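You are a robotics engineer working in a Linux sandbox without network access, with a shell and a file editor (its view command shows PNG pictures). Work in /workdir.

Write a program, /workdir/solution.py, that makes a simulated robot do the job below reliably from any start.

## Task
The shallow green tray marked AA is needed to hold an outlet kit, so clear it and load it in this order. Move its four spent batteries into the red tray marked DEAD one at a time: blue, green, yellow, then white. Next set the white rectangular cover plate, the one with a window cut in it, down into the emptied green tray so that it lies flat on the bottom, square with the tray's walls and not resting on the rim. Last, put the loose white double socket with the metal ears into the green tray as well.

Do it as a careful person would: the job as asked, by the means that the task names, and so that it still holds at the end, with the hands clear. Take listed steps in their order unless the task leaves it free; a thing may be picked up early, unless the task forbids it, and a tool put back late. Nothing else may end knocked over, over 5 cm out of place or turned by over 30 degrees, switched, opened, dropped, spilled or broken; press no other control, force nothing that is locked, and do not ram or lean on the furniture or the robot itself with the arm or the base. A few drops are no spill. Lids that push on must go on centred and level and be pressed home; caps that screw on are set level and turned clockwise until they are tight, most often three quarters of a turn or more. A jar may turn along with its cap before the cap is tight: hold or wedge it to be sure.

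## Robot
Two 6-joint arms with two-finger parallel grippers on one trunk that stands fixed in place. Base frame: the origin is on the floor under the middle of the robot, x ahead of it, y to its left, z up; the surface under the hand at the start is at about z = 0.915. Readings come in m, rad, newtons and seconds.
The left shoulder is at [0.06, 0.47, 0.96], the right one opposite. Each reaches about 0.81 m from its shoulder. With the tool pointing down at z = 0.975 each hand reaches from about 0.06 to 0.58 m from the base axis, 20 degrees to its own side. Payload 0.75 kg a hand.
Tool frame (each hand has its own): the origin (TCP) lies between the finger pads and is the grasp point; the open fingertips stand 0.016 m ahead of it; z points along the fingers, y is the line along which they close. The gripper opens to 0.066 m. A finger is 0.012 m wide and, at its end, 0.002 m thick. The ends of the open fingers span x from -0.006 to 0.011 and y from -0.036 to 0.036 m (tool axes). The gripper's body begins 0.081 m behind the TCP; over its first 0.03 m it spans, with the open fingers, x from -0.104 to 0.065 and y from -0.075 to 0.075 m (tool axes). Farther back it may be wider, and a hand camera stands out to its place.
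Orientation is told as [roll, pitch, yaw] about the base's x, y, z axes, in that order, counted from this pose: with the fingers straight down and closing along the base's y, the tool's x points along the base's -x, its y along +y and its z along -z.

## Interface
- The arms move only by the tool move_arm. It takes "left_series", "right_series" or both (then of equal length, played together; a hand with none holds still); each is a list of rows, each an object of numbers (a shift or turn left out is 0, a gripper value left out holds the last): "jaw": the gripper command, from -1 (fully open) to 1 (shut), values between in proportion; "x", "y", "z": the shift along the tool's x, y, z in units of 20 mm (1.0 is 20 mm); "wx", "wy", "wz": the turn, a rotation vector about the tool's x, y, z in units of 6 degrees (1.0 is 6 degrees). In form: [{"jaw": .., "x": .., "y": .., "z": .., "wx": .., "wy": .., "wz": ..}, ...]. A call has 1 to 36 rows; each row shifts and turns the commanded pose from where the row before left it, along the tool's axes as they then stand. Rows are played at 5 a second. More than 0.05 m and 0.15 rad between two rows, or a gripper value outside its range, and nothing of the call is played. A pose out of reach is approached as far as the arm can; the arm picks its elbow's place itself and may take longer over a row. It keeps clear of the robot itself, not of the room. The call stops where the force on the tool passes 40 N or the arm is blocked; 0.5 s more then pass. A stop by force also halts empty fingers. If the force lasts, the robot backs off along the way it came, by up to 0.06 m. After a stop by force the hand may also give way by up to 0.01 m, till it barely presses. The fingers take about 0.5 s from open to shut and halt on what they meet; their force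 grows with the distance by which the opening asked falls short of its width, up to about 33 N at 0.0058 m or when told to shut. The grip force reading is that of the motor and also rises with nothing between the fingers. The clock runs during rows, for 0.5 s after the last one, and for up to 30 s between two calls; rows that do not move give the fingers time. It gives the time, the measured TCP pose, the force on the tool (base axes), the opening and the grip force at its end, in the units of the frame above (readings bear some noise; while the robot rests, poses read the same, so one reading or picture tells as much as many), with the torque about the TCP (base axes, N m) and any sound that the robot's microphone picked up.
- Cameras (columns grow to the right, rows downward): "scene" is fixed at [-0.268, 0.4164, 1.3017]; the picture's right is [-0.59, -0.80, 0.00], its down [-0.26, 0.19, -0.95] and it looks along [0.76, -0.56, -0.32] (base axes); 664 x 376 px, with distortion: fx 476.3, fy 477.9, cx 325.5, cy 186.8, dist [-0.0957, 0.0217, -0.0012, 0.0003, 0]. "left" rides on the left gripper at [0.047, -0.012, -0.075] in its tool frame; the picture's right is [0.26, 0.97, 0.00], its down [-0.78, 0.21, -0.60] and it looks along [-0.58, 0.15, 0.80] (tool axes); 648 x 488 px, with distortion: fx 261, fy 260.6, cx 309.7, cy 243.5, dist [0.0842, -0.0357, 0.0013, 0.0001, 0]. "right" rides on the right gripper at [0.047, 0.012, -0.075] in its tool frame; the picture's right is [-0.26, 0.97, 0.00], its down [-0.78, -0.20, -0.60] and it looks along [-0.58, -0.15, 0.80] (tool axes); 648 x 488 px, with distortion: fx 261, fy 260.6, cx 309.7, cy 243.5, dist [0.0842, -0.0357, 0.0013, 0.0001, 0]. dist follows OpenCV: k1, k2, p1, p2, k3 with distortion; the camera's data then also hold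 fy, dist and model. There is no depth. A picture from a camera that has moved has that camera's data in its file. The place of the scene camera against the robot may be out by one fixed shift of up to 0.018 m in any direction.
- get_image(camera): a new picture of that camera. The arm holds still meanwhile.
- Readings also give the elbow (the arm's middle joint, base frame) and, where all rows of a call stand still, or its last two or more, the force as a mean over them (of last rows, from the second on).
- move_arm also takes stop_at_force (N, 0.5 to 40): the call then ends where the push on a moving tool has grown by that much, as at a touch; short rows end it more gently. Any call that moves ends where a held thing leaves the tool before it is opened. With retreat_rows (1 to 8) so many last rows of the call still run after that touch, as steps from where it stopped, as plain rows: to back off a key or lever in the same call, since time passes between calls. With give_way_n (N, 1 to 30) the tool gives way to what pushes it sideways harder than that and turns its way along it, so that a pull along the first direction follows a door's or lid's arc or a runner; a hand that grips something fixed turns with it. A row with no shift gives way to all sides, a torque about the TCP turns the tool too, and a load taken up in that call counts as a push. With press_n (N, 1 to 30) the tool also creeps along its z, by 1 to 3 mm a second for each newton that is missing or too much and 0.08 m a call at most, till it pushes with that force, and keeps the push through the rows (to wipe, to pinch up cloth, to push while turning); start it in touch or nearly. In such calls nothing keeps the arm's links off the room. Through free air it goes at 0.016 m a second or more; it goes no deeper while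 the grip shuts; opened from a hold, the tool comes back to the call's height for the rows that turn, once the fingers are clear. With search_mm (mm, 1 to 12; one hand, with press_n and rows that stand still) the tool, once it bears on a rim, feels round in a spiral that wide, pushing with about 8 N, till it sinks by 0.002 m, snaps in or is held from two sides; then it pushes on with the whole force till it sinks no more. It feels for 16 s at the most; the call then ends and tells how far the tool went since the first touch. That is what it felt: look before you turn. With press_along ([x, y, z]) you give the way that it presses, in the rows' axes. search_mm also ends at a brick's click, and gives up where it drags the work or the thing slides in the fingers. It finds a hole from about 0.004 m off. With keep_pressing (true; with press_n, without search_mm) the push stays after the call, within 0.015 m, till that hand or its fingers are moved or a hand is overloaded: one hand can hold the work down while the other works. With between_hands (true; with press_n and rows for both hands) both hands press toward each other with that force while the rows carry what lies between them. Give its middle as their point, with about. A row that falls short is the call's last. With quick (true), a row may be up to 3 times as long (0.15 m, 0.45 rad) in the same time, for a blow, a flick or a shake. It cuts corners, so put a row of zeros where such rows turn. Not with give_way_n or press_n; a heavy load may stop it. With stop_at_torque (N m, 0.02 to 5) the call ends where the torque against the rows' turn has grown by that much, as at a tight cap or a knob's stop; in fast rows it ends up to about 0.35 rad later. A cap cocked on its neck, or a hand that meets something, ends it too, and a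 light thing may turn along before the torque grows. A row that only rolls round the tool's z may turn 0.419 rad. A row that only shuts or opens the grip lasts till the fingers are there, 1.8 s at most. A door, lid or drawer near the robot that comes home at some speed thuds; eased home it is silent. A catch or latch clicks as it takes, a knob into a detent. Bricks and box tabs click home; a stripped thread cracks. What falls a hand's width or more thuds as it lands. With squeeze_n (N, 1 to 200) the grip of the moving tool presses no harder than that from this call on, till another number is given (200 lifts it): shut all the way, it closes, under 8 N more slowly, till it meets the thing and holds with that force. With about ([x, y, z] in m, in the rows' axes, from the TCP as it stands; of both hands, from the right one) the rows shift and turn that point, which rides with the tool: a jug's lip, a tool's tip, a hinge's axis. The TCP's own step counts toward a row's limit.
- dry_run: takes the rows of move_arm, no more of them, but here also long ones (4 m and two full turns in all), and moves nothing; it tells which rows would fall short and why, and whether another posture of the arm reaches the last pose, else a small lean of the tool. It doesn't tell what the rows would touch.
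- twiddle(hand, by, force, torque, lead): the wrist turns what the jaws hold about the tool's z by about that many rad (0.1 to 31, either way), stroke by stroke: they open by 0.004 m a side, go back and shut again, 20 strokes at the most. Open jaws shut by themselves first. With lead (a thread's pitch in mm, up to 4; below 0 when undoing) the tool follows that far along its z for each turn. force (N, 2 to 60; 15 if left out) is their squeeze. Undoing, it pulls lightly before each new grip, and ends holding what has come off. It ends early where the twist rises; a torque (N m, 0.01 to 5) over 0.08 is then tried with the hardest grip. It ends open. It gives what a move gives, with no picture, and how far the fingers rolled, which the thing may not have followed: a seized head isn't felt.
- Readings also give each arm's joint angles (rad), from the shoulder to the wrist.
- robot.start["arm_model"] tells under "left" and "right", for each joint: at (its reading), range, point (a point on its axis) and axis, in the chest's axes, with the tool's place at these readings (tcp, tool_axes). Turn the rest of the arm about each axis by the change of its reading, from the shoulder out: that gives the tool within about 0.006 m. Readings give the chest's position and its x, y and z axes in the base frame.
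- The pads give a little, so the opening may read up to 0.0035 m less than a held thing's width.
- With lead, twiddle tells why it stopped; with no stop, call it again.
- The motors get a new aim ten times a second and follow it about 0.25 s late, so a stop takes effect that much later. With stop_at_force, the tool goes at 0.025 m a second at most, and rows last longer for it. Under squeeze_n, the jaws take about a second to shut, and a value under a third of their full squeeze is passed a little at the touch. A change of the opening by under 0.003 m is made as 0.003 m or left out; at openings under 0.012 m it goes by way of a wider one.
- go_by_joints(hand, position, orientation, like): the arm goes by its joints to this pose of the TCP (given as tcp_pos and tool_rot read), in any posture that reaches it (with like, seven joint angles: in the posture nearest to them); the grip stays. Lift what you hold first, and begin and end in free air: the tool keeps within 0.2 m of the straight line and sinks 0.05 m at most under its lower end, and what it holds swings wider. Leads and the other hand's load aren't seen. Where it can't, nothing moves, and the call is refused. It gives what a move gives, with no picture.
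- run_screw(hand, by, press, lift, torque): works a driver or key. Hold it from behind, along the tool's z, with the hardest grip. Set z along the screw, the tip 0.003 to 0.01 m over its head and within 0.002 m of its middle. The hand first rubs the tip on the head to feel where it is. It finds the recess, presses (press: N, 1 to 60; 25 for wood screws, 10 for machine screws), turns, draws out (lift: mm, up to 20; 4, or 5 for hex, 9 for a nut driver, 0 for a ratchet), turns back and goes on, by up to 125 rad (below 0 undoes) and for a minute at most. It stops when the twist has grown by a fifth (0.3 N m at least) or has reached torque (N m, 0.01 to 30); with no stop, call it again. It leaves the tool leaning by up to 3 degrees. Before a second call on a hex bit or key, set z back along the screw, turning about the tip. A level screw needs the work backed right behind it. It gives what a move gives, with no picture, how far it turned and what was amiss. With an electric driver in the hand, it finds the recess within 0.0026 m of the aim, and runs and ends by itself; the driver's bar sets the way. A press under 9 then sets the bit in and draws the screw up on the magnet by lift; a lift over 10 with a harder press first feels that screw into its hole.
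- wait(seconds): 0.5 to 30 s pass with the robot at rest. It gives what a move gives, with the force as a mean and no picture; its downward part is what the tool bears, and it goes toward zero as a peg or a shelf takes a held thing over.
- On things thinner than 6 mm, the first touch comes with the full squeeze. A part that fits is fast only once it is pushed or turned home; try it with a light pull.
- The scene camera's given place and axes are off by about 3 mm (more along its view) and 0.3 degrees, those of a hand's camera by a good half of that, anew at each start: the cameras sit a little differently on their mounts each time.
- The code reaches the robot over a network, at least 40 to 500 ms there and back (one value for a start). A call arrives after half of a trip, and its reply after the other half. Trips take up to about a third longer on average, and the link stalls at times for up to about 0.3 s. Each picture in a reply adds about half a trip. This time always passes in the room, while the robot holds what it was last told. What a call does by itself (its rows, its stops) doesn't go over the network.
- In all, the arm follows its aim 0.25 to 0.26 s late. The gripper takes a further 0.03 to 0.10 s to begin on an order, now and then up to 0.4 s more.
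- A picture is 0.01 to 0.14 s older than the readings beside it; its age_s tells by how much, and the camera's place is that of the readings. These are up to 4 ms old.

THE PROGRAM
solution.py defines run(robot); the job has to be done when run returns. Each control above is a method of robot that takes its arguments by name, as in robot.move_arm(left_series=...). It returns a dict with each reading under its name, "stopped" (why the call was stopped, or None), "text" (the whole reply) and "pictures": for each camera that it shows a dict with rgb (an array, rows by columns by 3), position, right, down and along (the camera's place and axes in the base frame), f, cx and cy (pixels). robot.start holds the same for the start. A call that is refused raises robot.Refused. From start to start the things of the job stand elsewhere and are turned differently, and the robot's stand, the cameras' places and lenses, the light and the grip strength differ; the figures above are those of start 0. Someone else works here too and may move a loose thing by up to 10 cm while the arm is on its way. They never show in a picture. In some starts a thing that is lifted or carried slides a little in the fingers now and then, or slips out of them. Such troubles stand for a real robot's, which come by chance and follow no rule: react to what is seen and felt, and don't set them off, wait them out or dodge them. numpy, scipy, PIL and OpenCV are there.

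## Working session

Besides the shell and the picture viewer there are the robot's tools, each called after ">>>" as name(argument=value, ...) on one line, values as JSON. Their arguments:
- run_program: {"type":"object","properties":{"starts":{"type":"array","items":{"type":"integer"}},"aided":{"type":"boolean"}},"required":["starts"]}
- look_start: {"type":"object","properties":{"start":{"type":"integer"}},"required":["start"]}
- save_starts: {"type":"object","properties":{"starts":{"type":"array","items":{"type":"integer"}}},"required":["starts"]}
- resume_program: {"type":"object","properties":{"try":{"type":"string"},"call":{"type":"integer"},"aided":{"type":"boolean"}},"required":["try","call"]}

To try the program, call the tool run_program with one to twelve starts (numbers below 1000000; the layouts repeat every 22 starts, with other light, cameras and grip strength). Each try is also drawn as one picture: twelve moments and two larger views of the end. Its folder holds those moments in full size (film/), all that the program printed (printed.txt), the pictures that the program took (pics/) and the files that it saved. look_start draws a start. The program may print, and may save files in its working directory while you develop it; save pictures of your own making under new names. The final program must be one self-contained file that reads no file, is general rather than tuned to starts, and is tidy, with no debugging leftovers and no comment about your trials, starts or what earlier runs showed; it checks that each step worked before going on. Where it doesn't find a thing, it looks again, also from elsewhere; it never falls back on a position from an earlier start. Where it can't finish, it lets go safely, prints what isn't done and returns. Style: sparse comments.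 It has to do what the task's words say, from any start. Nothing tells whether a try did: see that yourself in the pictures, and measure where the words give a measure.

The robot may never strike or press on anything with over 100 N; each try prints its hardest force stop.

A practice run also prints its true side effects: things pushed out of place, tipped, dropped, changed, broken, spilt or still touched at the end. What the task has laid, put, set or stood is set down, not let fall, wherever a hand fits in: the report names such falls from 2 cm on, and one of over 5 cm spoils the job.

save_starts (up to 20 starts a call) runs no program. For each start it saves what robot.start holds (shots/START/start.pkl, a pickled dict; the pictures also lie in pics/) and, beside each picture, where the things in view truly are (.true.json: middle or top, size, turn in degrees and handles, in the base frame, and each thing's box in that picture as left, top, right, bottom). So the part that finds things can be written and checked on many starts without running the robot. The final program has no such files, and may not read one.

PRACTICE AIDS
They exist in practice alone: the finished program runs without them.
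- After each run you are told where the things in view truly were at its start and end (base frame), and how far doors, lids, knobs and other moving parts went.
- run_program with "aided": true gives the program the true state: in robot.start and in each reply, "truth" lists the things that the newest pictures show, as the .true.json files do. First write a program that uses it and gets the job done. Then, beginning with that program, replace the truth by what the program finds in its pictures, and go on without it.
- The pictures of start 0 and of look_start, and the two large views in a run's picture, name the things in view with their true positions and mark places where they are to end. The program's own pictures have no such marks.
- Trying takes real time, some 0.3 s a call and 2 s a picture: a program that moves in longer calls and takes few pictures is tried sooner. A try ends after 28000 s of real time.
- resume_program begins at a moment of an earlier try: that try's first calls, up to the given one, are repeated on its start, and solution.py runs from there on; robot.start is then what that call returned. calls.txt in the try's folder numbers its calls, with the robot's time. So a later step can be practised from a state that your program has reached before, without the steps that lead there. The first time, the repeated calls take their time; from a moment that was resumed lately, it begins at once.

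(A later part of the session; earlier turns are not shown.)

```bash
cd /workdir && cat src/b_view.py src/d_scene.py
```

```text
# ---------------------------------------------------------------- pictures

class Area:
    """A raster over the bench: rows along x, columns along y."""

    def __init__(self, low, high, cell):
        self.low, self.high, self.cell = np.asarray(low, float), np.asarray(high, float), cell
        self.shape = tuple(np.round((self.high - self.low) / cell).astype(int))

    def points(self, z):
        xy = self.place(np.stack(np.indices(self.shape), -1))
        return np.dstack([xy, np.full(self.shape, z)]).astype(np.float32)

    def place(self, index):
        return self.low + np.asarray(index) * self.cell

    def look_up(self, raster, xy):
        index = np.clip(np.round((xy - self.low) / self.cell).astype(int), 0, np.array(self.shape) - 1)
        return raster[index[..., 0], index[..., 1]]


WORKTOP = Area((0.12, -0.6), (0.75, 0.6), 0.0015)

PAINTS = {
    'red': lambda r, g, b: 2 * np.maximum(r - np.maximum(g, b), 0) / (r + 0.5),
    'green': lambda r, g, b: 3.5 * np.maximum(g - np.maximum(r, b), 0) / (g + 0.5),
    'vivid green': lambda r, g, b: 2 * np.log(np.maximum(g - r, 0) + 0.05),
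    'blue': lambda r, g, b: 2.5 * np.maximum(b - g, 0) / (b + 0.3),
    'yellow': lambda r, g, b: 1.5 * np.maximum(np.minimum(r, g) - b, 0) / (g + 0.3),
    'white': lambda r, g, b: np.log(np.minimum(np.minimum(r, g), b) + 0.3),
}


def blur(image, sigma):
    return cv2.GaussianBlur(image, (0, 0), sigma)


def sample(image, pixels, how=cv2.INTER_LINEAR):
    pixels = np.asarray(pixels, np.float32)
    return cv2.remap(image, pixels[None], None, how)[0] if pixels.ndim == 2 else cv2.remap(image, pixels, None, how)


class View:
    """A picture from a hand's camera."""

    def __init__(self, arm):
        self.arm, self.width, self.read = arm, arm.width, arm.read
        data = arm.robot.get_image(camera=arm.name)['pictures'][arm.name]
        self.rgb = np.asarray(data['rgb'], np.float32)
        self.focal, self.centre = np.array([data['f'], data.get('fy', data['f'])]), np.array([data['cx'], data['cy']])
        self.lens = np.array(data.get('dist', np.zeros(5)), float)
        axes = Rotation.from_matrix(np.array([data['right'], data['down'], data['along']]).T).as_matrix()
        self.given = pose(data['position'], axes)
        self.features = {}
        self.hand = self.camera = self.clear = None

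    def angles(self):
        return self.arm.inverse(self.given @ inv(self.arm.mount))

    def locate(self):
        self.hand = self.arm.true_pose(self.angles())
        self.camera = self.hand @ self.arm.camera_in_hand()
        self.clear = np.ones(self.rgb.shape[:2], np.uint8)
        for side, (a, b) in itertools.product((1, -1), zip(FINGER[:-1, 0], FINGER[1:, 0])):
            piece = np.vstack([finger_section(depth, self.width, side) for depth in (a, b)])
            self.clear[self.cover(apply(self.hand, piece), 2 + 100 * a)] = 0
        return self

    def cover(self, corners, margin=1):
        """The pixels that a convex body with these corners covers."""
        t = np.linspace(0, 1, 7)[:, None, None, None]
        pixels = self.project((corners[:, None] * t + corners[None] * (1 - t)).reshape(-1, 3))
        hull = cv2.convexHull(np.clip(pixels, -3000, 3000).round().astype(np.int32))
        mask = cv2.fillConvexPoly(np.zeros_like(self.clear), hull, 1)
        return cv2.polylines(mask, [hull], True, 1, int(2 * margin)) > 0

    def only(self, pixels):
        part = copy.copy(self)
        part.clear = self.clear * pixels
        return part

    def project(self, points):
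        local = (points - self.camera[:3, 3]) @ self.camera[:3, :3]
        x, y = np.moveaxis(local[..., :2] / np.maximum(local[..., 2:], 1e-4), -1, 0)
        k1, k2, p1, p2, k3 = self.lens
        r2 = np.minimum(x * x + y * y, 2.6)
        gain = 1 + r2 * (k1 + r2 * (k2 + r2 * k3)) + 2 * np.clip(p1 * y + p2 * x, -0.01, 0.01)
        return np.stack([x * gain + p2 * r2, y * gain + p1 * r2], -1) * self.focal + self.centre

    def sees(self, points):
        return sample(self.clear, np.clip(self.project(points), -9, 9999), cv2.INTER_NEAREST) > 0

    def from_above(self, image, area, z):
        """The image as laid on the level z, and where that is seen sharply enough."""
        points = area.points(z)
        pixels = np.clip(self.project(points), -9, 9999)
        grain = norm(points - self.camera[:3, 3]) ** 2 / max(self.camera[2, 3] - z, 0.01) / self.focal[0]
        return sample(image, pixels), (sample(self.clear, pixels, cv2.INTER_NEAREST) > 0) & (grain < 0.003)

    def bounds(self):
        """Two corners of the stretch of bench that is in view."""
        area = Area(WORKTOP.low, WORKTOP.high, 0.02)
        places = np.vstack([area.place(np.argwhere(self.from_above(self.clear, area, BENCH)[1])), self.hand[:2, 3]])
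        return places.min(0) - 0.03, places.max(0) + 0.03

    def colours(self):
        """The picture with the bench's grey as 1."""
        if 'colours' not in self.features:
            rgb, seen = self.from_above(self.rgb, Area((0.3, -0.5), (0.6, 0.5), 0.006), BENCH)
            bench = rgb[seen & (np.ptp(rgb, axis=2) < 0.3 * rgb.max(2)) & (rgb.max(2) < 250)]
            grey = np.median(bench, 0) if len(bench) > 30 else np.float32(130)
            self.features['colours'] = blur(self.rgb, 0.7) / grey
        return self.features['colours']

    def paint(self, name):
        if name not in self.features:
            self.features[name] = PAINTS[name](*cv2.split(self.colours()))
        return self.features[name]

    def texture(self):
        rgb, seen = self.from_above(self.rgb, WORKTOP, BENCH)
        soft = blur(rgb, 1.0)
        high, low = soft.max(2), soft.min(2)
        grey = np.log(rgb.mean(2) + 20)
        return np.clip(blur(grey, 0.8) - blur(grey, 4), -0.2, 0.2), seen & (high - low < 0.3 * high + 8) & (low < 245)

    def edges(self, feature, points, directions, within, radius):
        """Looks across a model's edges for a fall of the feature: the pixels found, the normals, the falls."""
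        pixels = self.project(points)
        along = unit(self.project(points + 1e-4 * unit(directions)) - pixels)
        normals = along[:, ::-1] * [1, -1]
        inward = self.project(points + 1e-3 * unit(within - points)) - pixels
        normals *= np.where((inward * normals).sum(1) > 0, -1, 1)[:, None]
        steps = np.arange(-radius - 1.25, radius + 1.3, 0.25)
        lines = np.clip(pixels[:, None] + normals[:, None] * steps[:, None], -9, 9999)
        profile, clear = sample(feature, lines), sample(self.clear, lines, cv2.INTER_NEAREST)
        fall = (profile[:, :-10] - profile[:, 10:]) * clear[:, :-10] * clear[:, 10:]
        steps = steps[5:-5]
        best = (fall / (1 + (steps / (radius + 1)) ** 2)).argmax(1)
        return pixels + normals * steps[best, None], normals, fall[np.arange(len(best)), best]


# ---------------------------------------------------------------- calibration

def fit_mount(arm, views):
    """Finds where the camera sits against the fingertips that it sees."""
    mounts = np.array([inv(view.read) @ view.given for view in views])
    arm.mount = pose(mounts[:, :3, 3].mean(0), Rotation.from_matrix(mounts[:, :3, :3]).mean().as_matrix())
    dark = [-np.minimum(blur(view.rgb.max(2), 0.8), 150) for view in views]
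    outlines = [finger_outline(view.width) for view in views]

    def misfit(shift):
        errors = []
        for view, outline, (pixels, normals, fall) in zip(views, outlines, found):
            view.camera = shifted(arm.mount, shift)
            errors.append(((view.project(outline[0]) - pixels) * normals).sum(1) * (fall > 15))
        return np.concatenate(errors + [shift / 0.005])

    for radius in (18, 10, 5, 3):
        found = []
        for view, feature, outline in zip(views, dark, outlines):
            view.camera, view.clear = shifted(arm.mount, arm.mount_shift), np.ones(feature.shape, np.uint8)
            found.append(view.edges(feature, *outline, radius))
        arm.mount_shift = least_squares(misfit, arm.mount_shift, loss='soft_l1', f_scale=radius / 8, x_scale=1e-3).x


def match_patches(first, second, radius, half=10):
    """Raster places at which two views show the same bit of the bench's grain."""
    (a, seen_a), (b, seen_b) = first, second
    both = cv2.erode((seen_a & seen_b).astype(np.uint8), np.ones((2 * half + 1,) * 2, np.uint8))
    edge = half + radius
    places = np.argwhere(both[edge:-edge:10, edge:-edge:10]) * 10 + edge
    pairs = []
    for i, j in places[::len(places) // 150 + 1]:
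        patch = a[i - half:i + half + 1, j - half:j + half + 1]
        if np.median(np.abs(patch)) < 0.01:
            continue
        score = cv2.matchTemplate(b[i - edge:i + edge + 1, j - edge:j + edge + 1], patch, cv2.TM_CCOEFF_NORMED)
        y, x = np.unravel_index(score.argmax(), score.shape)
        if score[y, x] < 0.65 or not (0 < x < 2 * radius and 0 < y < 2 * radius):
            continue
        s = score[y - 1:y + 2, x - 1:x + 2]
        mixed = (s[0, 2] + s[2, 0] - s[0, 0] - s[2, 2]) / 4
        bend = np.array([[2 * s[1, 1] - s[0, 1] - s[2, 1], mixed], [mixed, 2 * s[1, 1] - s[1, 0] - s[1, 2]]])
        if np.linalg.eigvalsh(bend)[0] > 0.04:
            dy, dx = np.linalg.solve(bend, [(s[2, 1] - s[0, 1]) / 2, (s[1, 2] - s[1, 0]) / 2])
            pairs.append([(i, j), (i + y - radius + dy, j + x - radius + dx)])
    if len(pairs) < 12:
        return None
    pairs = np.array(pairs, np.float32)
    warp, agree = cv2.findHomography(pairs[:, 0], pairs[:, 1], cv2.RANSAC, 0.7)
    return pairs[agree.ravel() > 0] if warp is not None and agree.sum() >= 12 else None


def calibrate(arms, views):
    """Fits both arms' errors so that all views agree on the bench's grain. Returns the misfit in pixels."""
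    angles = [np.array([view.angles() for view in views if view.arm is arm]) for arm in arms]
    views = [view for arm in arms for view in views if view.arm is arm]

    def misfit(x):
        cameras, strays = [], []
        for arm, q, calibration in zip(arms, angles, x.reshape(2, -1) * Arm.SPREAD):
            hands = arm.true_pose(q, calibration)
            cameras.append(hands @ arm.camera_in_hand(calibration))
            strays.append((hands - arm.forward(q))[:, :3, 3].ravel() / 0.01)
        a, b = np.concatenate(cameras)[links.T]
        ray = np.einsum('nij,nj->ni', a[:, :3, :3], rays[:, 0])
        spot = a[:, :3, 3] + ray * ((BENCH - a[:, 2, 3]) / ray[:, 2])[:, None]
        seen = np.einsum('nji,nj->ni', b[:, :3, :3], unit(spot - b[:, :3, 3]))
        return np.concatenate([(seen - rays[:, 1]).ravel() * 500, x * 0.5] + strays)

    x = np.concatenate([arm.calibration / Arm.SPREAD for arm in arms])
    for radius in (20, 10, 3):
        textures = [view.locate().texture() for view in views]
        links, rays = [], []
        for link in itertools.combinations(range(len(views)), 2):
            pairs = match_patches(textures[link[0]], textures[link[1]], radius)
            if pairs is not None:
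                spots = np.dstack([WORKTOP.place(pairs), np.full((len(pairs), 2), BENCH)])
                rays.append(np.stack([unit(apply(inv(views[k].camera), spots[:, n])) for n, k in enumerate(link)], 1))
                links += [link] * len(pairs)
        if not links:
            return np.inf
        links, rays = np.array(links), np.concatenate(rays)
        x = least_squares(misfit, x, loss='soft_l1', f_scale=radius / 3, max_nfev=15).x
        for arm, calibration in zip(arms, x.reshape(2, -1) * Arm.SPREAD):
            arm.calibration = calibration
    for view in views:
        view.locate()
    return np.median(norm(misfit(x)[:3 * len(links)].reshape(-1, 3))) / 500 * views[0].focal[0]


def bare_bench(views):
    """Where two views from different places agree on the grain, nothing stands on the bench."""
    textures = [view.texture() for view in views]
    bare = np.zeros(WORKTOP.shape, bool)
    for i, j in itertools.combinations(range(len(views)), 2):
        if norm((views[i].camera - views[j].camera)[:3, 3]) > 0.05:
            (a, seen_a), (b, seen_b) = textures[i], textures[j]
            both = seen_a & seen_b
            a, b = np.clip(a, -0.06, 0.06) * both, np.clip(b, -0.06, 0.06) * both
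            a, b = a - blur(a, 2), b - blur(b, 2)
            bare |= both & (blur(a * b, 4) > 0.7 * np.sqrt(blur(a * a, 4) * blur(b * b, 4)) + 1e-5)
    return ndimage.binary_opening(ndimage.binary_closing(bare, iterations=3), iterations=5)



# ---------------------------------------------------------------- what lies where

class Scene:
    CLUTTER_HEIGHT = 0.075

    def __init__(self):
        self.green = Tray('green tray', 'green', (0.13, 0.09, 0.022))
        self.red = Tray('red tray', 'red', (0.10, 0.09, 0.04))
        self.trays = [self.green, self.red]
        self.batteries = [Battery(colour) for colour in ('blue', 'green', 'yellow', 'white')]
        self.plate, self.socket = Plate(), Socket()
        self.things = self.trays + [self.plate, self.socket] + self.batteries
        self.steps = {**{battery: self.red for battery in self.batteries}, self.plate: self.green, self.socket: self.green}
        self.free = np.zeros(WORKTOP.shape, bool)
        self.room = self.to_clutter = None
        self.missed_at = np.zeros(3)

    def add_free(self, cells):
        """Bench that is bare or bears only things of the job. Whatever else lies beyond its near edge is clutter."""
        self.free |= cells
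        clutter = ndimage.binary_opening(np.maximum.accumulate(self.free, 0) & ~self.free, iterations=5)
        self.room, self.to_clutter = (cv2.distanceTransform(mask.astype(np.uint8), cv2.DIST_L2, 5) * WORKTOP.cell
                                      for mask in (self.free, ~clutter))

    def tray_under(self, T):
        for tray in self.trays:
            if T is not None and tray.pose is not None and box_distance((inv(tray.pose) @ T)[:2, 3], tray.inside) < 0:
                return tray
        return None

    def floor(self, thing, tray):
        if tray is None:
            return BENCH
        on_plate = thing is not self.plate and self.tray_under(self.plate.pose) is tray
        return BENCH + tray.WALL + on_plate * self.plate.size[2]

    def put(self, thing, T):
        if thing.pose is not None and T[:3, 0] @ thing.pose[:3, 0] < 0:
            T = T @ pose(rotation=turn('z', np.pi))
        for other in self.steps:
            if self.tray_under(other.pose) is thing:
                other.pose = T @ inv(thing.pose) @ other.pose
        if thing.pose is None or norm((T - thing.pose)[:2, 3]) > 0.005:
            self.add_free(box_distance(apply(inv(T), WORKTOP.points(T[2, 3])), thing.size) < 0.01)
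        thing.pose = T

    def lies_in(self, thing, tray):
        if thing.pose is None:
            return False
        if thing in self.batteries:
            return self.tray_under(thing.pose) is tray
        points = apply(inv(tray.pose) @ thing.pose, thing.surface)
        raised = thing.pose[2, 3] - thing.top - self.floor(thing, tray)
        if thing is self.plate and (slant(thing.pose) > 0.08 or raised > 0.005):
            return False
        return box_distance(points, tray.inside).max() < 0.003

    def gaps(self, points, but=()):
        """For sets of points: the least distance to each thing, and (under None) to the clutter."""
        gaps = {None: corner_distance(WORKTOP.look_up(self.to_clutter, points[..., :2]) - 0.003,
                                      points[..., 2] - BENCH - self.CLUTTER_HEIGHT).min(-1)}
        low = points[..., 2] < BENCH + 0.08
        sets, points = np.nonzero(low)[0], points[low]
        for thing in self.things:
            if thing not in but and thing.pose is not None:
                near = norm(points - thing.pose[:3, 3]) < norm(thing.size) / 2 + 0.03
                gaps[thing] = np.full(len(low), 0.03)
                np.minimum.at(gaps[thing], sets[near], thing.distance(apply(inv(thing.pose), points[near])))
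        return gaps

    def gap(self, points, but=()):
        return np.min(list(self.gaps(points, but).values()), 0)

    def part_for(self, thing, tray, view):
        if thing not in self.batteries:
            return view
        if tray is not None:
            return tray.peer(view, thing)
        return view.only(~np.any([view.cover(apply(t.pose, t.corners), 3) for t in self.trays], 0))

    def follow(self, thing, view):
        """Refines a thing's pose from close by, where much of it may be hidden. False if it is no longer there."""
        sighting = thing.fit(self.part_for(thing, self.tray_under(thing.pose), view), thing.pose, UNMOVED)
        print('#follow', thing.name, round(sighting.seen, 2), round(sighting.fit, 2), ((sighting.pose - thing.pose)[:3, 3] * 1000).round(1))
        if sighting.seen > 0.25 and sighting.fit > 0.6:
            self.put(thing, sighting.pose)
        if sighting.seen < 0.15 or sighting.fit > 0.45:
            return True
        false_alarm = norm(thing.pose[:3, 3] - self.missed_at) < 0.005  # it has been found just here since
        self.missed_at = thing.pose[:3, 3]
        return false_alarm

    def sightings(self, thing, tray, view, thorough=True):
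        """The thing in that tray, or with None on the bench: first where it was, then wherever it seems to be."""
        part, floor = self.part_for(thing, tray, view), self.floor(thing, tray)
        low, high = (tray.pose[:2, 3] - 0.1, tray.pose[:2, 3] + 0.1) if tray else view.bounds()
        found = []
        if thing.pose is not None and (thing in self.trays or self.tray_under(thing.pose) is tray):
            found.append(thing.recognise(part, flat_pose(*thing.pose[:2, 3], floor + thing.top, heading(thing.pose))))
            if found[0].score > 0.65:
                return found
        found += [thing.recognise(part, guess, slack=thing.size[0] / 14) for guess in thing.candidates(part, low, high, floor)]
        if self.delivered(thing, tray) and thing in self.batteries:
            found += thing.glimpses(view, tray)
        elif thorough and thing not in self.trays and not any(s.seen > 0.5 and s.fit > thing.least_fit + 0.1 for s in found):
            found += [s for sighting in found for s in self.propped(thing, part, sighting.pose)]
        return [s for s in found if thing in self.trays or self.tray_under(s.pose) is tray]

    def propped(self, thing, view, T):
        """Fits of a thing that does not lie flat at T, but has one side up on something."""
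        sight = (view.camera - T)[:3, 3]
        for (axis, angle), way in itertools.product(thing.PROPS, (1, -1)):
            guess = shifted(T, 0.009 * sight / sight[2]) @ pose(rotation=turn(axis, way * angle))
            sighting = thing.recognise(view, guess, PROPPED, 0.008)
            if apply(sighting.pose, thing.surface)[:, 2].min() > T[2, 3] - thing.top - 0.003:
                yield Sighting(sighting.pose, sighting.seen, sighting.fit - 0.1)

    def delivered(self, thing, tray):
        return tray is not None and tray is self.steps[thing] and tray is self.tray_under(thing.pose)

    def convincing(self, thing, tray, sighting):
        if thing.pose is not None and norm((sighting.pose - thing.pose)[:3, 3]) < 0.005 and sighting.fit > 0.8:
            return sighting.seen > 0.25
        if self.delivered(thing, tray) and thing is not self.plate:  # its colour or its holes are proof enough
            return sighting.seen > 0.5 and sighting.fit > 0.25
        return sighting.seen > (0.7 if thing in self.batteries else 0.5) and sighting.fit > thing.least_fit

    def find(self, thing, view, places=None):
        """Looks for a thing in a view, and notes where it is. Returns the sighting, if any."""
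        places = [None] if thing in self.trays else places or [None] + self.trays
        found = [s for tray in places for s in self.sightings(thing, tray, view) if self.convincing(thing, tray, s)]
        best = max(found, key=lambda sighting: sighting.score, default=None)
        print('#find', thing.name, best and (round(best.seen, 2), round(best.fit, 2), best.pose[:3, 3].round(4), round(np.degrees(heading(best.pose)), 1), round(np.degrees(slant(best.pose)), 1)))
        if best:
            self.put(thing, best.pose)
        return best
```

```bash
cd /workdir && cat src/c_things.py devlog.py off.py ed.py o.sh t20.py
```

```text
# ---------------------------------------------------------------- the things

# How far a fit may shift and turn a thing.
LYING = np.array([0.01, 0.01, 0, 0, 0, 0.3])
UNMOVED = np.array([0.001, 0.001, 0, 0, 0, 0.02])
PROPPED = np.array([0.01, 0.01, 0.006, 0.15, 0.15, 0.2])
HELD = np.array([0.002, 0.002, 0.001, 0.03, 0.03, 0.05])


class Sighting:
    """A pose, the share of the outline that is in view, and the share of that which fits the picture."""

    def __init__(self, T, seen, fit):
        self.pose, self.seen, self.fit = T, seen, fit
        self.score = seen * (fit - 0.5) * 2


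def block(length, width, low, high, radius=0.0):
    """The corners of an upright block with rounded sides."""
    angles = np.radians([0, 30, 60, 90] if radius else [0])
    quarter = np.array([length, width]) / 2 - radius + radius * np.stack([np.cos(angles), np.sin(angles)], 1)
    return np.array([[*(xy * sign), z] for z in (low, high) for sign in grid([1, -1], [1, -1]) for xy in quarter])


def along_edges(starts, ends, spacing):
    counts = np.round(norm(ends - starts) / spacing).astype(int)
    shares = np.concatenate([(np.arange(n) + 0.5) / max(n, 1) for n in counts])[:, None]
    directions = np.repeat(ends - starts, counts, 0)
    return np.repeat(starts, counts, 0) + shares * directions, directions


def corner_distance(a, b):
    return np.hypot(np.maximum(a, 0), np.maximum(b, 0)) + np.minimum(np.maximum(a, b), 0)


def box_distance(points, size):
    return corner_distance(np.abs(points[..., 0]) - size[0] / 2, np.abs(points[..., 1]) - size[1] / 2)


class Thing:
    """Something of the job. Its frame lies in its middle, with x along its length."""

    PROPS = [('x', 0.25), ('y', 0.17)]  # how it may be tilted when it has fallen on something
    contrast = 0.2
    least_fit = 0.62

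    def __init__(self, name, paint, size):
        self.name, self.paint, self.size = name, paint, np.array(size)
        self.top = self.size[2] / 2
        self.levels = [self.top]
        box = grid(np.linspace(-1, 1, 9), np.linspace(-1, 1, 5), [-1, 1])
        self.surface = box[np.abs(box[:, :2]).max(1) == 1] * self.size / 2
        self.pose = None

    def distance(self, local):
        return corner_distance(self.footprint(local), np.abs(local[..., 2]) - self.top)

    def footprint(self, xy):
        return self.face(xy)

    def grasp(self, choice):
        """For choices in [-1, 1]: the hand's pose in the thing's frame, the width held, the opening and a cost."""
        kind, flip, pitch, roll, gap, along = choice.T
        offset, yaw, width, most_roll, most_shift, tip_height = np.array(self.HOLDS)[(kind > 0).astype(int)].T
        R = (turn('z', yaw) @ turn('x', roll * most_roll) @ turn('y', pitch * 0.8)
             @ turn('z', np.pi * (flip > 0)) @ DOWN)
        lowest = FINGER[0, 2] * np.abs(R[:, 2, 0]) + (width / 2 + FINGER[0, 4]) * np.abs(R[:, 2, 1])
        depth = (tip_height + lowest - self.top) / R[:, 2, 2]
        position = np.stack([along * most_shift, offset, 0 * offset], 1) + depth[:, None] * R[:, :, 2]
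        return pose(position, R), width, width + 0.011 + 0.007 * gap, 2.5 * roll ** 2 + 1.5 * pitch ** 4 + along ** 2

    def face(self, xy):
        """The distance from the painted face, as seen from above."""
        return box_distance(xy, self.size[:2])

    def outline(self, view, T):
        corners = apply(T, self.corners)
        hull = corners[cv2.convexHull(view.project(corners).astype(np.float32), returnPoints=False).ravel()]
        points, directions = along_edges(hull, np.roll(hull, -1, 0), self.size[0] / 40)
        return points, directions, corners.mean(0) + 0 * points

    def looks_right(self, view, T):
        return True

    def fit(self, view, guess, spread=LYING, slack=0.004):
        """Lays the outline on the picture. A seventh unknown is how far the camera's blur swells the outline."""
        feature, x, T = view.paint(self.paint), np.zeros(7), guess
        pixel = norm((view.camera - guess)[:3, 3]) / view.focal[0]
        for radius in np.maximum(np.round(np.array([1, 1, 0.7, 0.4, 0.2, 0]) * slack / pixel), 2):
            points, directions, within = self.outline(view, T)
            if len(points) < 8:
                return Sighting(guess, 0, 0)
            found, normals, fall = view.edges(feature, points, directions, within, radius)
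            motions = np.concatenate([np.eye(3)[:, None] + 0 * points, np.cross(np.eye(3)[:, None], points - T[:3, 3])])
            pixels = view.project(points)
            J = ((view.project(points + 1e-5 * motions) - pixels) * normals).sum(-1).T / 1e-5 * spread
            J = np.c_[J, np.full(len(J), 0.3)]
            error, step = ((found - pixels) * normals).sum(1) - 0.3 * x[6], np.zeros(7)
            for _ in range(4):
                weights = 0.5 * (fall > self.contrast) / (1 + (2 * (error - J @ step) / radius) ** 2)
                step = np.linalg.solve(J.T * weights @ J + np.eye(7), J.T * weights @ error - x)
            x += step
            T = pose(guess[:3, 3] + x[:3] * spread[:3], from_rotvec(x[3:6] * spread[3:]) @ guess[:3, :3])
        seen = view.sees(points + 2 * pixel * unit(points - within)) & view.sees(points)
        fits = seen & (fall > self.contrast) & (np.abs(error - J @ step) < max(1.2, 0.0009 / pixel))
        return Sighting(T, seen.mean(), fits.sum() / max(seen.sum(), 1))

    def recognise(self, view, guess, spread=LYING, slack=0.004):
        sighting = self.fit(view, guess, spread, slack)
        return sighting if sighting.seen and self.looks_right(view, sighting.pose) else Sighting(sighting.pose, 0, 0)

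    def candidates(self, view, low, high, floor, count=4):
        """Poses between these corners where the paint is strongest on the face and weakest around it."""
        area = Area(low, high, self.size[0] / 36)
        layers = [view.from_above(view.paint(self.paint), area, floor + self.top + z) for z in self.levels]
        face, seen = layers[0][0], layers[0][1].astype(np.float32)
        around = np.min([np.where(valid, image, face) for image, valid in layers], 0)
        usual = blur(face * seen, 14) / (blur(seen, 14) + 1e-4)
        offsets = grid(*[np.arange(-26, 27) * area.cell] * 2)
        yaws, scores = np.radians(np.arange(0, 180, 10)), []
        for yaw in yaws:
            depth = self.face(offsets @ turn('z', yaw)[:2, :2]).reshape(53, 53) / area.cell
            on, off = (cv2.filter2D((image - usual) * seen, -1, band / band.sum(), borderType=cv2.BORDER_CONSTANT)
                       for image, band in ((face, np.abs(depth + 1.5) < 1.3), (around, np.abs(depth - 1.8) < 1.3)))
            scores.append(on - off)
        scores = np.dstack(scores)
        best = scores.max(2)
        peaks = np.argwhere((best == ndimage.maximum_filter(best, 13)) & (best > self.contrast / 2))
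        peaks = sorted(map(tuple, peaks), key=lambda peak: -best[peak])[:count]
        return [flat_pose(*area.place(peak), floor + self.top, yaws[scores[peak].argmax()] + quarter * np.pi / 2)
                for peak in peaks for quarter in range(1 + (self.size[1] > 0.65 * self.size[0]))]


class Tray(Thing):
    WALL = 0.004

    def __init__(self, name, paint, size):
        super().__init__(name, paint, size)
        self.inside = self.size[:2] - 2 * self.WALL
        self.levels = [self.top, -self.top]
        self.corners = block(*self.size[:2] - 0.0006, 0.0015 - self.top, self.top - 0.001, 0.007)

    def footprint(self, xy):
        return np.abs(box_distance(xy, self.size[:2] - self.WALL)) - self.WALL / 2

    def peer(self, view, thing):
        """The part of a view that shows the tray's bottom. A green thing on green shows by its stronger colour."""
        levels = self.top, self.WALL + 0.012 - self.top
        part = view.only(np.all([view.cover(apply(self.pose, block(*self.inside, z, z))) for z in levels], 0))
        if thing.paint == self.paint:
            part = part.only(ndimage.binary_erosion(blur(view.paint(self.paint), 1.5) > 0.15, iterations=2))
            part.features = {**view.features, self.paint: view.paint('vivid green')}
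        return part


class Battery(Thing):
    # Ways to hold it: y of the place, yaw, width, greatest roll, greatest shift along x, height of the fingertips.
    HOLDS = [(0, 0, 0.014, 0.5, 0.012, 0.0008), (0, np.pi / 2, 0.048, 0.1, 0, 0.002)]
    TILTS = (0.9, 0.5)  # how far it may be tilted about its x and y when it is set down
    PROPS = [('y', 0.25)]
    HUES = {'blue': 223, 'green': 130, 'yellow': 48}

    def __init__(self, colour):
        super().__init__(colour + ' battery', colour, (0.048, 0.014, 0.014))
        self.levels = [0, 0.005, -0.005]
        self.corners = np.array([[x, self.top * np.cos(a), self.top * np.sin(a)]
                                 for x in (-0.024, 0.024) for a in np.radians(np.arange(0, 360, 15))])
        self.surface = np.vstack([self.corners[::3] * [share, 1, 1] for share in (1, 0.6, 0.2)])

    def distance(self, local):
        return corner_distance(np.abs(local[..., 0]) - self.size[0] / 2, norm(local[..., 1:]) - self.top)

    def has_its_colour(self, view, points):
        rgb = sample(view.colours(), view.project(points))
        hue, saturation, value = cv2.cvtColor(rgb[None], cv2.COLOR_RGB2HSV)[0].T
        if self.paint == 'white':
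            return view.sees(points) & (saturation < 0.28) & (value > 0.6)
        return view.sees(points) & (saturation > 0.18) & (np.abs(hue - self.HUES[self.paint]) < 25)

    def looks_right(self, view, T):
        core = apply(T, grid(np.linspace(-0.02, 0.02, 15), [-0.004, -0.002, 0, 0.002, 0.004], [0]))
        return self.has_its_colour(view, core).sum() > 0.5 * view.sees(core).sum()

    def glimpses(self, view, tray):
        """One that stands or leans in a tray is known only as a patch of its colour there."""
        inside = grid(*[np.arange(-side / 2, side / 2, 0.002) for side in tray.inside], [tray.top - 0.01])
        points = apply(tray.pose, inside)
        patch = points[self.has_its_colour(view, points)]
        if len(patch) < 25:
            return []
        return [Sighting(flat_pose(*patch.mean(0)[:2], BENCH + tray.WALL + self.top, heading(self.pose)), 1, 0.26)]


class Plate(Thing):
    HOLDS = [(side * 0.0257, 0, 0.0185, 0.1, 0.018, 0) for side in (1, -1)]  # by a bar beside the window
    TILTS = (0.28, 0.14)
    WINDOW = np.array([0.068, 0.033])
    contrast = 0.06
    least_fit = 0.75

    def __init__(self):
        super().__init__('cover plate', 'white', (0.114, 0.07, 0.005))
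        self.corners = block(*self.size[:2], -self.top, self.top)

    def face(self, xy):
        return np.maximum(box_distance(xy, self.size[:2]), -box_distance(xy, self.WINDOW))

    def outline(self, view, T):
        """The top's edges, but not those above a side face that shows: it may look like either plate or bench."""
        round_trip = np.array([[1, 1], [-1, 1], [-1, -1], [1, -1]]) / 2
        loops = [apply(T, np.c_[xy, [self.top] * 4]) for xy in (round_trip * (self.size[:2] - 0.0008), round_trip[::-1] * self.WINDOW)]
        points, directions = along_edges(np.vstack(loops), np.vstack([np.roll(loop, -1, 0) for loop in loops]), 0.003)
        inward = unit(np.cross(T[:3, 2], directions))
        sharp = (unit(view.camera[:3, 3] - points) * inward).sum(1) > -0.12
        return points[sharp], directions[sharp], (points + 0.005 * inward)[sharp]

    def looks_right(self, view, T):
        """It is smooth, where the bench has a grain."""
        bars = np.vstack([grid([-0.028, -0.023, 0.023, 0.028], np.linspace(-0.05, 0.05, 21))[:, ::-1],
                          grid([-0.05, -0.041, 0.041, 0.05], np.linspace(-0.02, 0.02, 9))])
        points = apply(T, np.c_[bars, np.full(len(bars), self.top)])
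        shade = sample(view.paint(self.paint), view.project(points))[view.sees(points)]
        return len(shade) > 20 and np.median(np.abs(np.diff(shade, 2))) < 0.03


class Socket(Thing):
    HOLDS = [(0, 0, 0.034, 0.22, 0.012, 0.007)] * 2
    TILTS = (0.25, 0.2)
    FACE = np.array([0.066, 0.033])
    HOLES = np.vstack([grid([-0.0226, 0.0116], [0]), grid([-0.0148, 0.0194], [-0.0038, 0.0038])])
    contrast = 0.06

    def __init__(self):
        super().__init__('socket', 'white', (0.104, 0.034, 0.026))
        self.corners = block(*self.FACE, self.top - 0.005, self.top - 0.0005)
        self.surface[np.abs(self.surface[:, 0]) > 0.04] *= [1, 0.5, 0.5]

    def footprint(self, xy):
        return np.minimum(box_distance(xy, self.FACE + 0.003), box_distance(xy, self.size * [1, 0.5, 1]))

    def face(self, xy):
        return box_distance(xy, self.FACE)

    def looks_right(self, view, T):
        xy = grid(np.linspace(-0.029, 0.029, 40), np.linspace(-0.012, 0.012, 17))
        points = apply(T, np.c_[xy, np.full(len(xy), self.top)])
        seen = view.sees(points)
        shade = -sample(view.paint(self.paint), view.project(points))[seen]
        patterns = [np.exp(-(norm(xy[seen, None] - way * self.HOLES) / 0.0028) ** 2).sum(1) for way in (1, -1)]
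        return seen.mean() > 0.4 and max(unit(shade - shade.mean()) @ unit(p - p.mean()) for p in patterns) > 0.45


# ---- development logger (never part of the final program)
import pickle as _pickle, time as _time
class _Logged:
    def __init__(self, robot):
        self._r = robot; self.start = robot.start; self.Refused = robot.Refused; self.log = [('start', None, robot.start)]
    def __getattr__(self, name):
        def call(**kw):
            if len(self.log) > 380: raise SystemError('too many calls')
            try: out = getattr(self._r, name)(**kw)
            except self.Refused as e:
                self.log.append((name, kw, {'refused': str(e)})); print('REFUSED', name, e); raise
            self.log.append((name, kw, out))
            if out.get('stopped'): print('STOPPED', out['stopped'][:70])
            return out
        return call
_run = run
def run(robot):
    import sys, io
    r = _Logged(robot); t = _time.time(); old = sys.stdout; buf = io.StringIO()
    class Tee:
        def write(s, x): buf.write(' [%d]\n' % (len(r.log) - 1) if x == '\n' else x)
        def flush(s): pass
    sys.stdout = Tee(); globals()['_R'] = r
    try: _run(r)
    except SystemError as e: print('ABORT', e)
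    finally:
        sys.stdout = old
        _pickle.dump(r.log, open('log.pkl', 'wb')); open('out.txt', 'w').write(buf.getvalue())
        print('\n'.join(l for l in buf.getvalue().split('\n') if l and not l.startswith('#'))[-500:])
        print('real %.0f s, cpu %.0f s' % (_time.time() - t, _time.process_time()))
"""Offline replay of logged runs."""
import pickle,os,glob,sys,types,numpy as np,cv2
from mont import mont
def module(parts=None):
    m=types.ModuleType('sol')
    for f in parts or sorted(glob.glob('/workdir/src/*.py')):
        exec(compile(open(f).read(),f,'exec'),m.__dict__)
    return m
S=module()
class Stub:
    class Refused(Exception): pass
    def get_image(s,camera): return s.next
def key(t):
    n=t['name']; sz=t.get('size',[0])[0]
    if n=='parts bin': return 'red' if sz==0.1 else 'green' if sz==0.13 else None
    return {'cover plate':'plate','spare outlet':'outlet','AA battery':'bat'}.get(n)
def load(run,nsurvey=None,redo=False):
    log=pickle.load(open(f'/workdir/runs/{run}/log.pkl','rb'))
    nsurvey=nsurvey or (14 if int(run[:3])<12 else 16)
    r=Stub(); r.start=log[0][2]
    arms=[S.Arm(r,'left'),S.Arm(r,'right')]; views=[]
    for i,(k,a,o) in enumerate(log):
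        if 'left_tcp_pos' in o:
            for arm in arms: arm.take(o)
        if k=='get_image' and a['camera']!='scene':
            r.next=o; v=S.View(arms[a['camera']=='right']); v.truth=o.get('truth',[]); v.call=i; views.append(v)
    f=f'/workdir/runs/{run}/cal.pkl'
    if os.path.exists(f) and not redo:
        for arm,c in zip(arms,pickle.load(open(f,'rb'))): arm.mount,arm.mount_shift,arm.calibration=c
    else:
        for arm in arms: S.fit_mount(arm,[v for v in views[:nsurvey] if v.arm is arm])
        print('cal',S.calibrate(arms,views[:nsurvey]))
        pickle.dump([(a.mount,a.mount_shift,a.calibration) for a in arms],open(f,'wb'))
    for v in views: v.locate()
    return arms,views,log
def bgr(v,s=1):
    im=np.ascontiguousarray(v.rgb[...,::-1].clip(0,255).astype(np.uint8))
    return cv2.resize(im,None,fx=s,fy=s,interpolation=cv2.INTER_CUBIC) if s!=1 else im
def line(im,v,X,col,s=1):
    u=v.project(X); z=((X-v.camera[:3,3])@v.camera[:3,2])
    for i in range(len(u)-1):
        if z[i]>0.02 and z[i+1]>0.02 and np.abs(u[i:i+2]).max()<2000: cv2.line(im,tuple(np.round(((u[i]+.5)*s-.5)*16).astype(int)),tuple(np.round(((u[i+1]+.5)*s-.5)*16).astype(int)),col,1,cv2.LINE_AA,4)
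def dots(im,u,col,s=1,r=1):
    for p in u:
        if np.abs(p).max()<2000: cv2.circle(im,tuple(np.round(((p+.5)*s-.5)*16).astype(int)),int(r*16),col,-1,cv2.LINE_AA,4)
def truth_overlay(v,s=1):
    from dev import rectpts
    im=bgr(v,s)
    for t in v.truth:
        if key(t) and 'centre' in t:
            c=np.array(t['centre'])
            for z in (c[2]-t['size'][2]/2,c[2]+t['size'][2]/2): line(im,v,rectpts(c,t['size'],t['yaw'],z),(255,0,255),s)
    return im
def show_fit(v,th,T,size=(420,320),feat=False,label=''):
    pts,d,w=th.outline(v,T); f=v.paint(th.paint)
    found,n,fall=v.edges(f,pts,d,w,2); u=v.project(pts)
    lo,hi=np.clip(u.min(0),0,[648,488]),np.clip(u.max(0),0,[648,488]); c=(lo+hi)/2; s=min(size[0]/(hi-lo+24)[0],size[1]/(hi-lo+24)[1])
    M=np.array([[s,0,size[0]/2-s*c[0]],[0,s,size[1]/2-s*c[1]]])
    src=bgr(v) if not feat else cv2.cvtColor(((f-f.min())/np.ptp(f)*255).astype(np.uint8),8)
    im=cv2.warpAffine(src,M,size,flags=cv2.INTER_CUBIC)
    ok=(fall>th.contrast)&(S.norm(found-u)<1.3)
    uu=u*s+M[:,2]
    dots(im,uu[ok],(255,255,0),1,1.2); dots(im,uu[~ok],(255,0,255),1,1.2)
    cv2.putText(im,label,(3,12),0,.45,(0,255,255),1)
    return im
def sub(p,a,b):
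    s=open(p).read(); assert s.count(a)==1,(p,a,s.count(a)); open(p,'w').write(s.replace(a,b))
def between(p,a,b,new):
    s=open(p).read(); assert s.count(a)==1,(p,a,s.count(a)); i=s.index(a); j=s.index(b,i) if b else len(s); open(p,'w').write(s[:i]+new+s[j:])
#!/bin/sh
# o.sh run from to
sed 's/np.float64//g; s/array//g; s/[()]//g; s/  */ /g' runs/$1/out.txt | awk -F'[][]' -v a=${2:-0} -v b=${3:-99999} '{n=$(NF-1)} n+0>=a && n+0<=b'
from off import *
np.set_printoptions(precision=3,suppress=True,linewidth=160)
import io,contextlib
ims=[]
for r in sys.argv[1:]:
    arms,views,log=load(r); sc=S.Scene(); sc.add_free(S.bare_bench(views[:16]))
    for thing in sc.things[:4]:
        found=[s for v in views[:16] for s in sc.sightings(thing,None,v,False) if s.score>.3]
        if found: sc.put(thing,max(found,key=lambda s:s.score).pose)
    acc=np.zeros(S.WORKTOP.shape+(3,)); w=np.zeros(S.WORKTOP.shape)+1e-9; P=S.WORKTOP.points(S.BENCH)
    for v in views[:16]:
        im,seen=v.from_above(v.rgb,S.WORKTOP,S.BENCH); k=seen*S.unit(v.camera[:3,3]-P)[...,2]**30; acc+=im*k[...,None]; w+=k
    im=(acc/w[...,None])[...,::-1].copy()
    im[sc.to_clutter==0]=im[sc.to_clutter==0]*.6+[100,0,100]; im[cv2.Canny(sc.free.astype(np.uint8)*255,10,100)>0]=(0,255,255)
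    ims.append(np.ascontiguousarray(im[::-1,::-1].clip(0,255).astype(np.uint8)))
    if r=='012_start11':
        arm=arms[0]; arm.take(log[181][2]); H=arm.pose; print(H[:3,3],'up in tool',H[2,:3],log[181][2]['left_ft_force'],log[181][2]['left_ft_torque'])
        print({(t.name if t else None):g.round(4) for t,g in sc.gaps(S.apply(H,S.hand_points(arm.width))[None]).items()})
        print('red rim in hand',S.apply(S.inv(H)@sc.red.pose,S.block(.1,.09,.02,.02))[:4])
mont(ims,'v/a.png',2,1)
```

```bash
cd /workdir && ./o.sh 012_start14 125 260 | head -120
```

```text
#near [1.3 1. 1.1] [126]
#lower 0 [-0.6 -0.6 0.3] [-0. 0.2 -0.1] [128]
#closed 0.0125 [-0.6 -0.6 0.3] [129]
#view right [10.7] [0.34 0.048 1.037] [129]
#held 0.71 0.91 [-0.7 1. 0.8] [-0.1 -0.4 -0.2] [132]
#find red tray 0.75, 1.0, [0.3685, 0.1443, 0.935 ], 103.6, 0.0 [132]
#find blue battery 1.0, 0.98, [0.395 , 0.1519, 0.926 ], 101.4, 0.0 [132]
#find green battery None [132]
#find yellow battery 0.77, 0.95, [0.3737, 0.1309, 0.926 ], 93.2, 0.0 [132]
#place red tray [0.3581 0.1286 0.9363] 59.4 lean 36 [132]
#held 0.68 0.87 [-1.9 4.4 8.1] [ -2.4 -18.3 7.5] [134]
#follow red tray 0.57 1.0 [-0.4 -1.2 0. ] [134]
#near [-0.2 0.1 5. ] [139]
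#lower 1.0 [0.6 1.4 9.1] [17.8 -8.7 0.2] [142]
#lower 4.0 [1.2 2.3 8.9] [18. -8.9 -0.1] [143]
#lower 7.0 [1.5 2.5 8.8] [17.9 -8.9 0.1] [144]
#view left [3.4, 4.0] [0.386 0.139 1.045] [146]
#find red tray 1.0, 1.0, [0.3679, 0.1433, 0.935 ], 103.9, 0.0 [150]
#find white battery 1.0, 0.96, [0.3566, 0.1368, 0.926 ], 81.0, 0.0 [150]
#find blue battery 1.0, 1.0, [0.3941, 0.1497, 0.926 ], 101.6, 0.0 [150]
#find green battery 1.0, 0.55, [0.3404, 0.1524, 0.926 ], 92.3, 0.0 [150]
#find yellow battery 1.0, 1.0, [0.3758, 0.1291, 0.926 ], 94.7, 0.0 [150]
#view right [3.6, 3.0] [ 0.391 -0.183 0.983] [150]
#find cover plate 1.0, 1.0, [ 0.3795, -0.1812, 0.9175], -4.2, 0.0 [153]
#pick cover plate right 3.0 w 0.0185 0.0365 lean 12 [[-1. -0.53 -0.27 0.08 1. -0.14]] [153]
#follow cover plate 0.83 1.0 [-0.8 0.4 0. ] [157]
#near [ 1. 3.8 -4.1] [163]
#lower 2.0 [3.7 4.2 0.7] [ 3.1 -2.5 0.5] [166]
#closed 0.0176 [4. 3.4 0.3] [167]
#view right [11.5] [ 0.436 -0.198 1.066] [167]
#held 0.56 0.99 [0.2 0.2 1. ] [-2.3 0.8 -0.1] [170]
#find green tray 0.8, 0.76, [ 0.4979, -0.0758, 0.926 ], 2.6, 0.0 [170]
#place green tray [ 0.498 -0.0782 0.926 ] 2.6 lean 20 [170]
#held 0.54 1.0 [-0.2 0.4 0.7] [ 0.6 0.8 -0.4] [173]
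#follow green tray 0.08 1.0 [-0.9 -0.1 0. ] [173]
#near [ 0.4 0.2 11.4] [179]
Trying again: the cover plate would not go down. [180]
#view right [11.5] [ 0.438 -0.203 1.057] [180]
#held 0.55 0.97 [ 0.2 -0.2 -0.5] [-0.3 -0.3 0.2] [183]
#find green tray 0.79, 0.78, [ 0.4979, -0.0755, 0.926 ], 2.5, 0.0 [183]
#place green tray [ 0.4979 -0.0778 0.9263] 2.5 lean 21 [183]
#held 0.57 1.0 [-0. 0.7 -2.4] [4.8 0.4 0.5] [186]
#follow green tray 0.06 1.0 [-0.6 -0.2 0. ] [186]
#near [-0.8 -1.6 5.1] [192]
#lower 1.0 [-3. 1.7 5.3] [ 2.4 -1.1 0.6] [195]
#lower 4.0 [-0.2 0. 2.8] [ 1.8 -1.7 0.1] [196]
#lower 6.8 [-0.5 0.6 0.8] [ 2. -1.4 0.1] [197]
#view right [4.8, 2.8] [ 0.495 -0.106 1.031] [199]
#find green tray 1.0, 1.0, [ 0.4968, -0.0768, 0.926 ], 2.9, 0.0 [202]
#find cover plate 1.0, 1.0, [ 0.4976, -0.0804, 0.9215], 3.4, 0.0 [202]
#view right [3.3, 1.8] [0.387 0.007 0.996] [202]
#find socket 1.0, 1.0, [ 0.3576, -0.0085, 0.928 ], 63.9, 0.0 [204]
#find blue battery 0.78, 1.0, [0.395 , 0.1501, 0.926 ], 101.4, 0.0 [204]
#find yellow battery 0.59, 0.97, [0.3777, 0.1303, 0.926 ], 94.0, 0.0 [204]
#find white battery 0.75, 0.99, [0.3572, 0.1365, 0.926 ], 80.7, 0.0 [204]
#pick socket right 0.8 w 0.034 0.052 lean 15 [[-1. -0.36 -0.32 0.08 1. -0.07]] [204]
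#follow socket 1.0 1.0 [-0.2 0.7 0. ] [207]
#near [0.2 1.4 4.8] [213]
#lower 0 [0.3 0.7 4. ] [ 1.7 -1.2 0.4] [216]
#lower 3.0 [ 1.2 -0.4 0.8] [ 1.6 -1.5 -0. ] [217]
#closed 0.0331 [0.6 0.5 0.8] [218]
#view right [12.2] [ 0.454 -0.233 1.13 ] [218]
#held 0.72 1.0 [-0.2 0.7 -0.1] [ 0.3 -0.1 -0.1] [221]
#find green tray 1.0, 0.82, [ 0.4974, -0.0762, 0.926 ], 3.0, 0.0 [221]
#place green tray [ 0.4974 -0.0765 0.937 ] 16.1 lean 17 [221]
#held 0.74 0.97 [-0. 0. 0.1] [-0.1 -0. 0.2] [224]
#follow green tray 0.3 1.0 [ 0. -0.1 0. ] [224]
#near [-0.3 -0.9 8.2] [230]
Trying again: the socket would not go down. [231]
#view right [11.9] [ 0.471 -0.253 1.047] [231]
#held 0.72 0.93 [ 0.1 0.1 -0.1] [ 0.2 -0. -0.1] [234]
#find green tray 0.88, 0.8, [ 0.4971, -0.0752, 0.926 ], 2.9, 0.0 [234]
#find cover plate 1.0, 0.97, [ 0.4972, -0.0798, 0.9215], 3.3, 0.0 [234]
#place green tray [ 0.4971 -0.0756 0.937 ] 15.9 lean 17 [234]
#held 0.75 0.95 [ 0. -0.1 -0. ] [ 0.1 -0.2 0.2] [237]
#follow green tray 0.32 1.0 [ 0.1 -1.1 0. ] [237]
#near [-0.8 -1.5 10.6] [243]
Trying again: the socket would not go down. [244]
#view right [11.6] [ 0.425 -0.197 1.044] [244]
#held 0.72 1.0 [ 0. 0. -0.1] [-0.2 0.2 -0.3] [247]
#find green tray 0.91, 0.8, [ 0.4968, -0.075 , 0.926 ], 2.8, 0.0 [247]
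#find cover plate 1.0, 0.98, [ 0.4964, -0.0791, 0.9215], 3.4, 0.0 [247]
#place green tray [ 0.4968 -0.0753 0.937 ] 15.9 lean 17 [247]
#held 0.74 0.95 [-0. -0. 0.1] [ 0.1 -0.2 0.3] [250]
#follow green tray 0.32 1.0 [ 0.1 -1.5 0. ] [250]
#near [ 0.1 -0. 11.6] [256]
Trying again: the socket would not go down. [257]
#place None [ 0.4294 -0.1834 0.928 ] 20.5 lean 17 [257]
```

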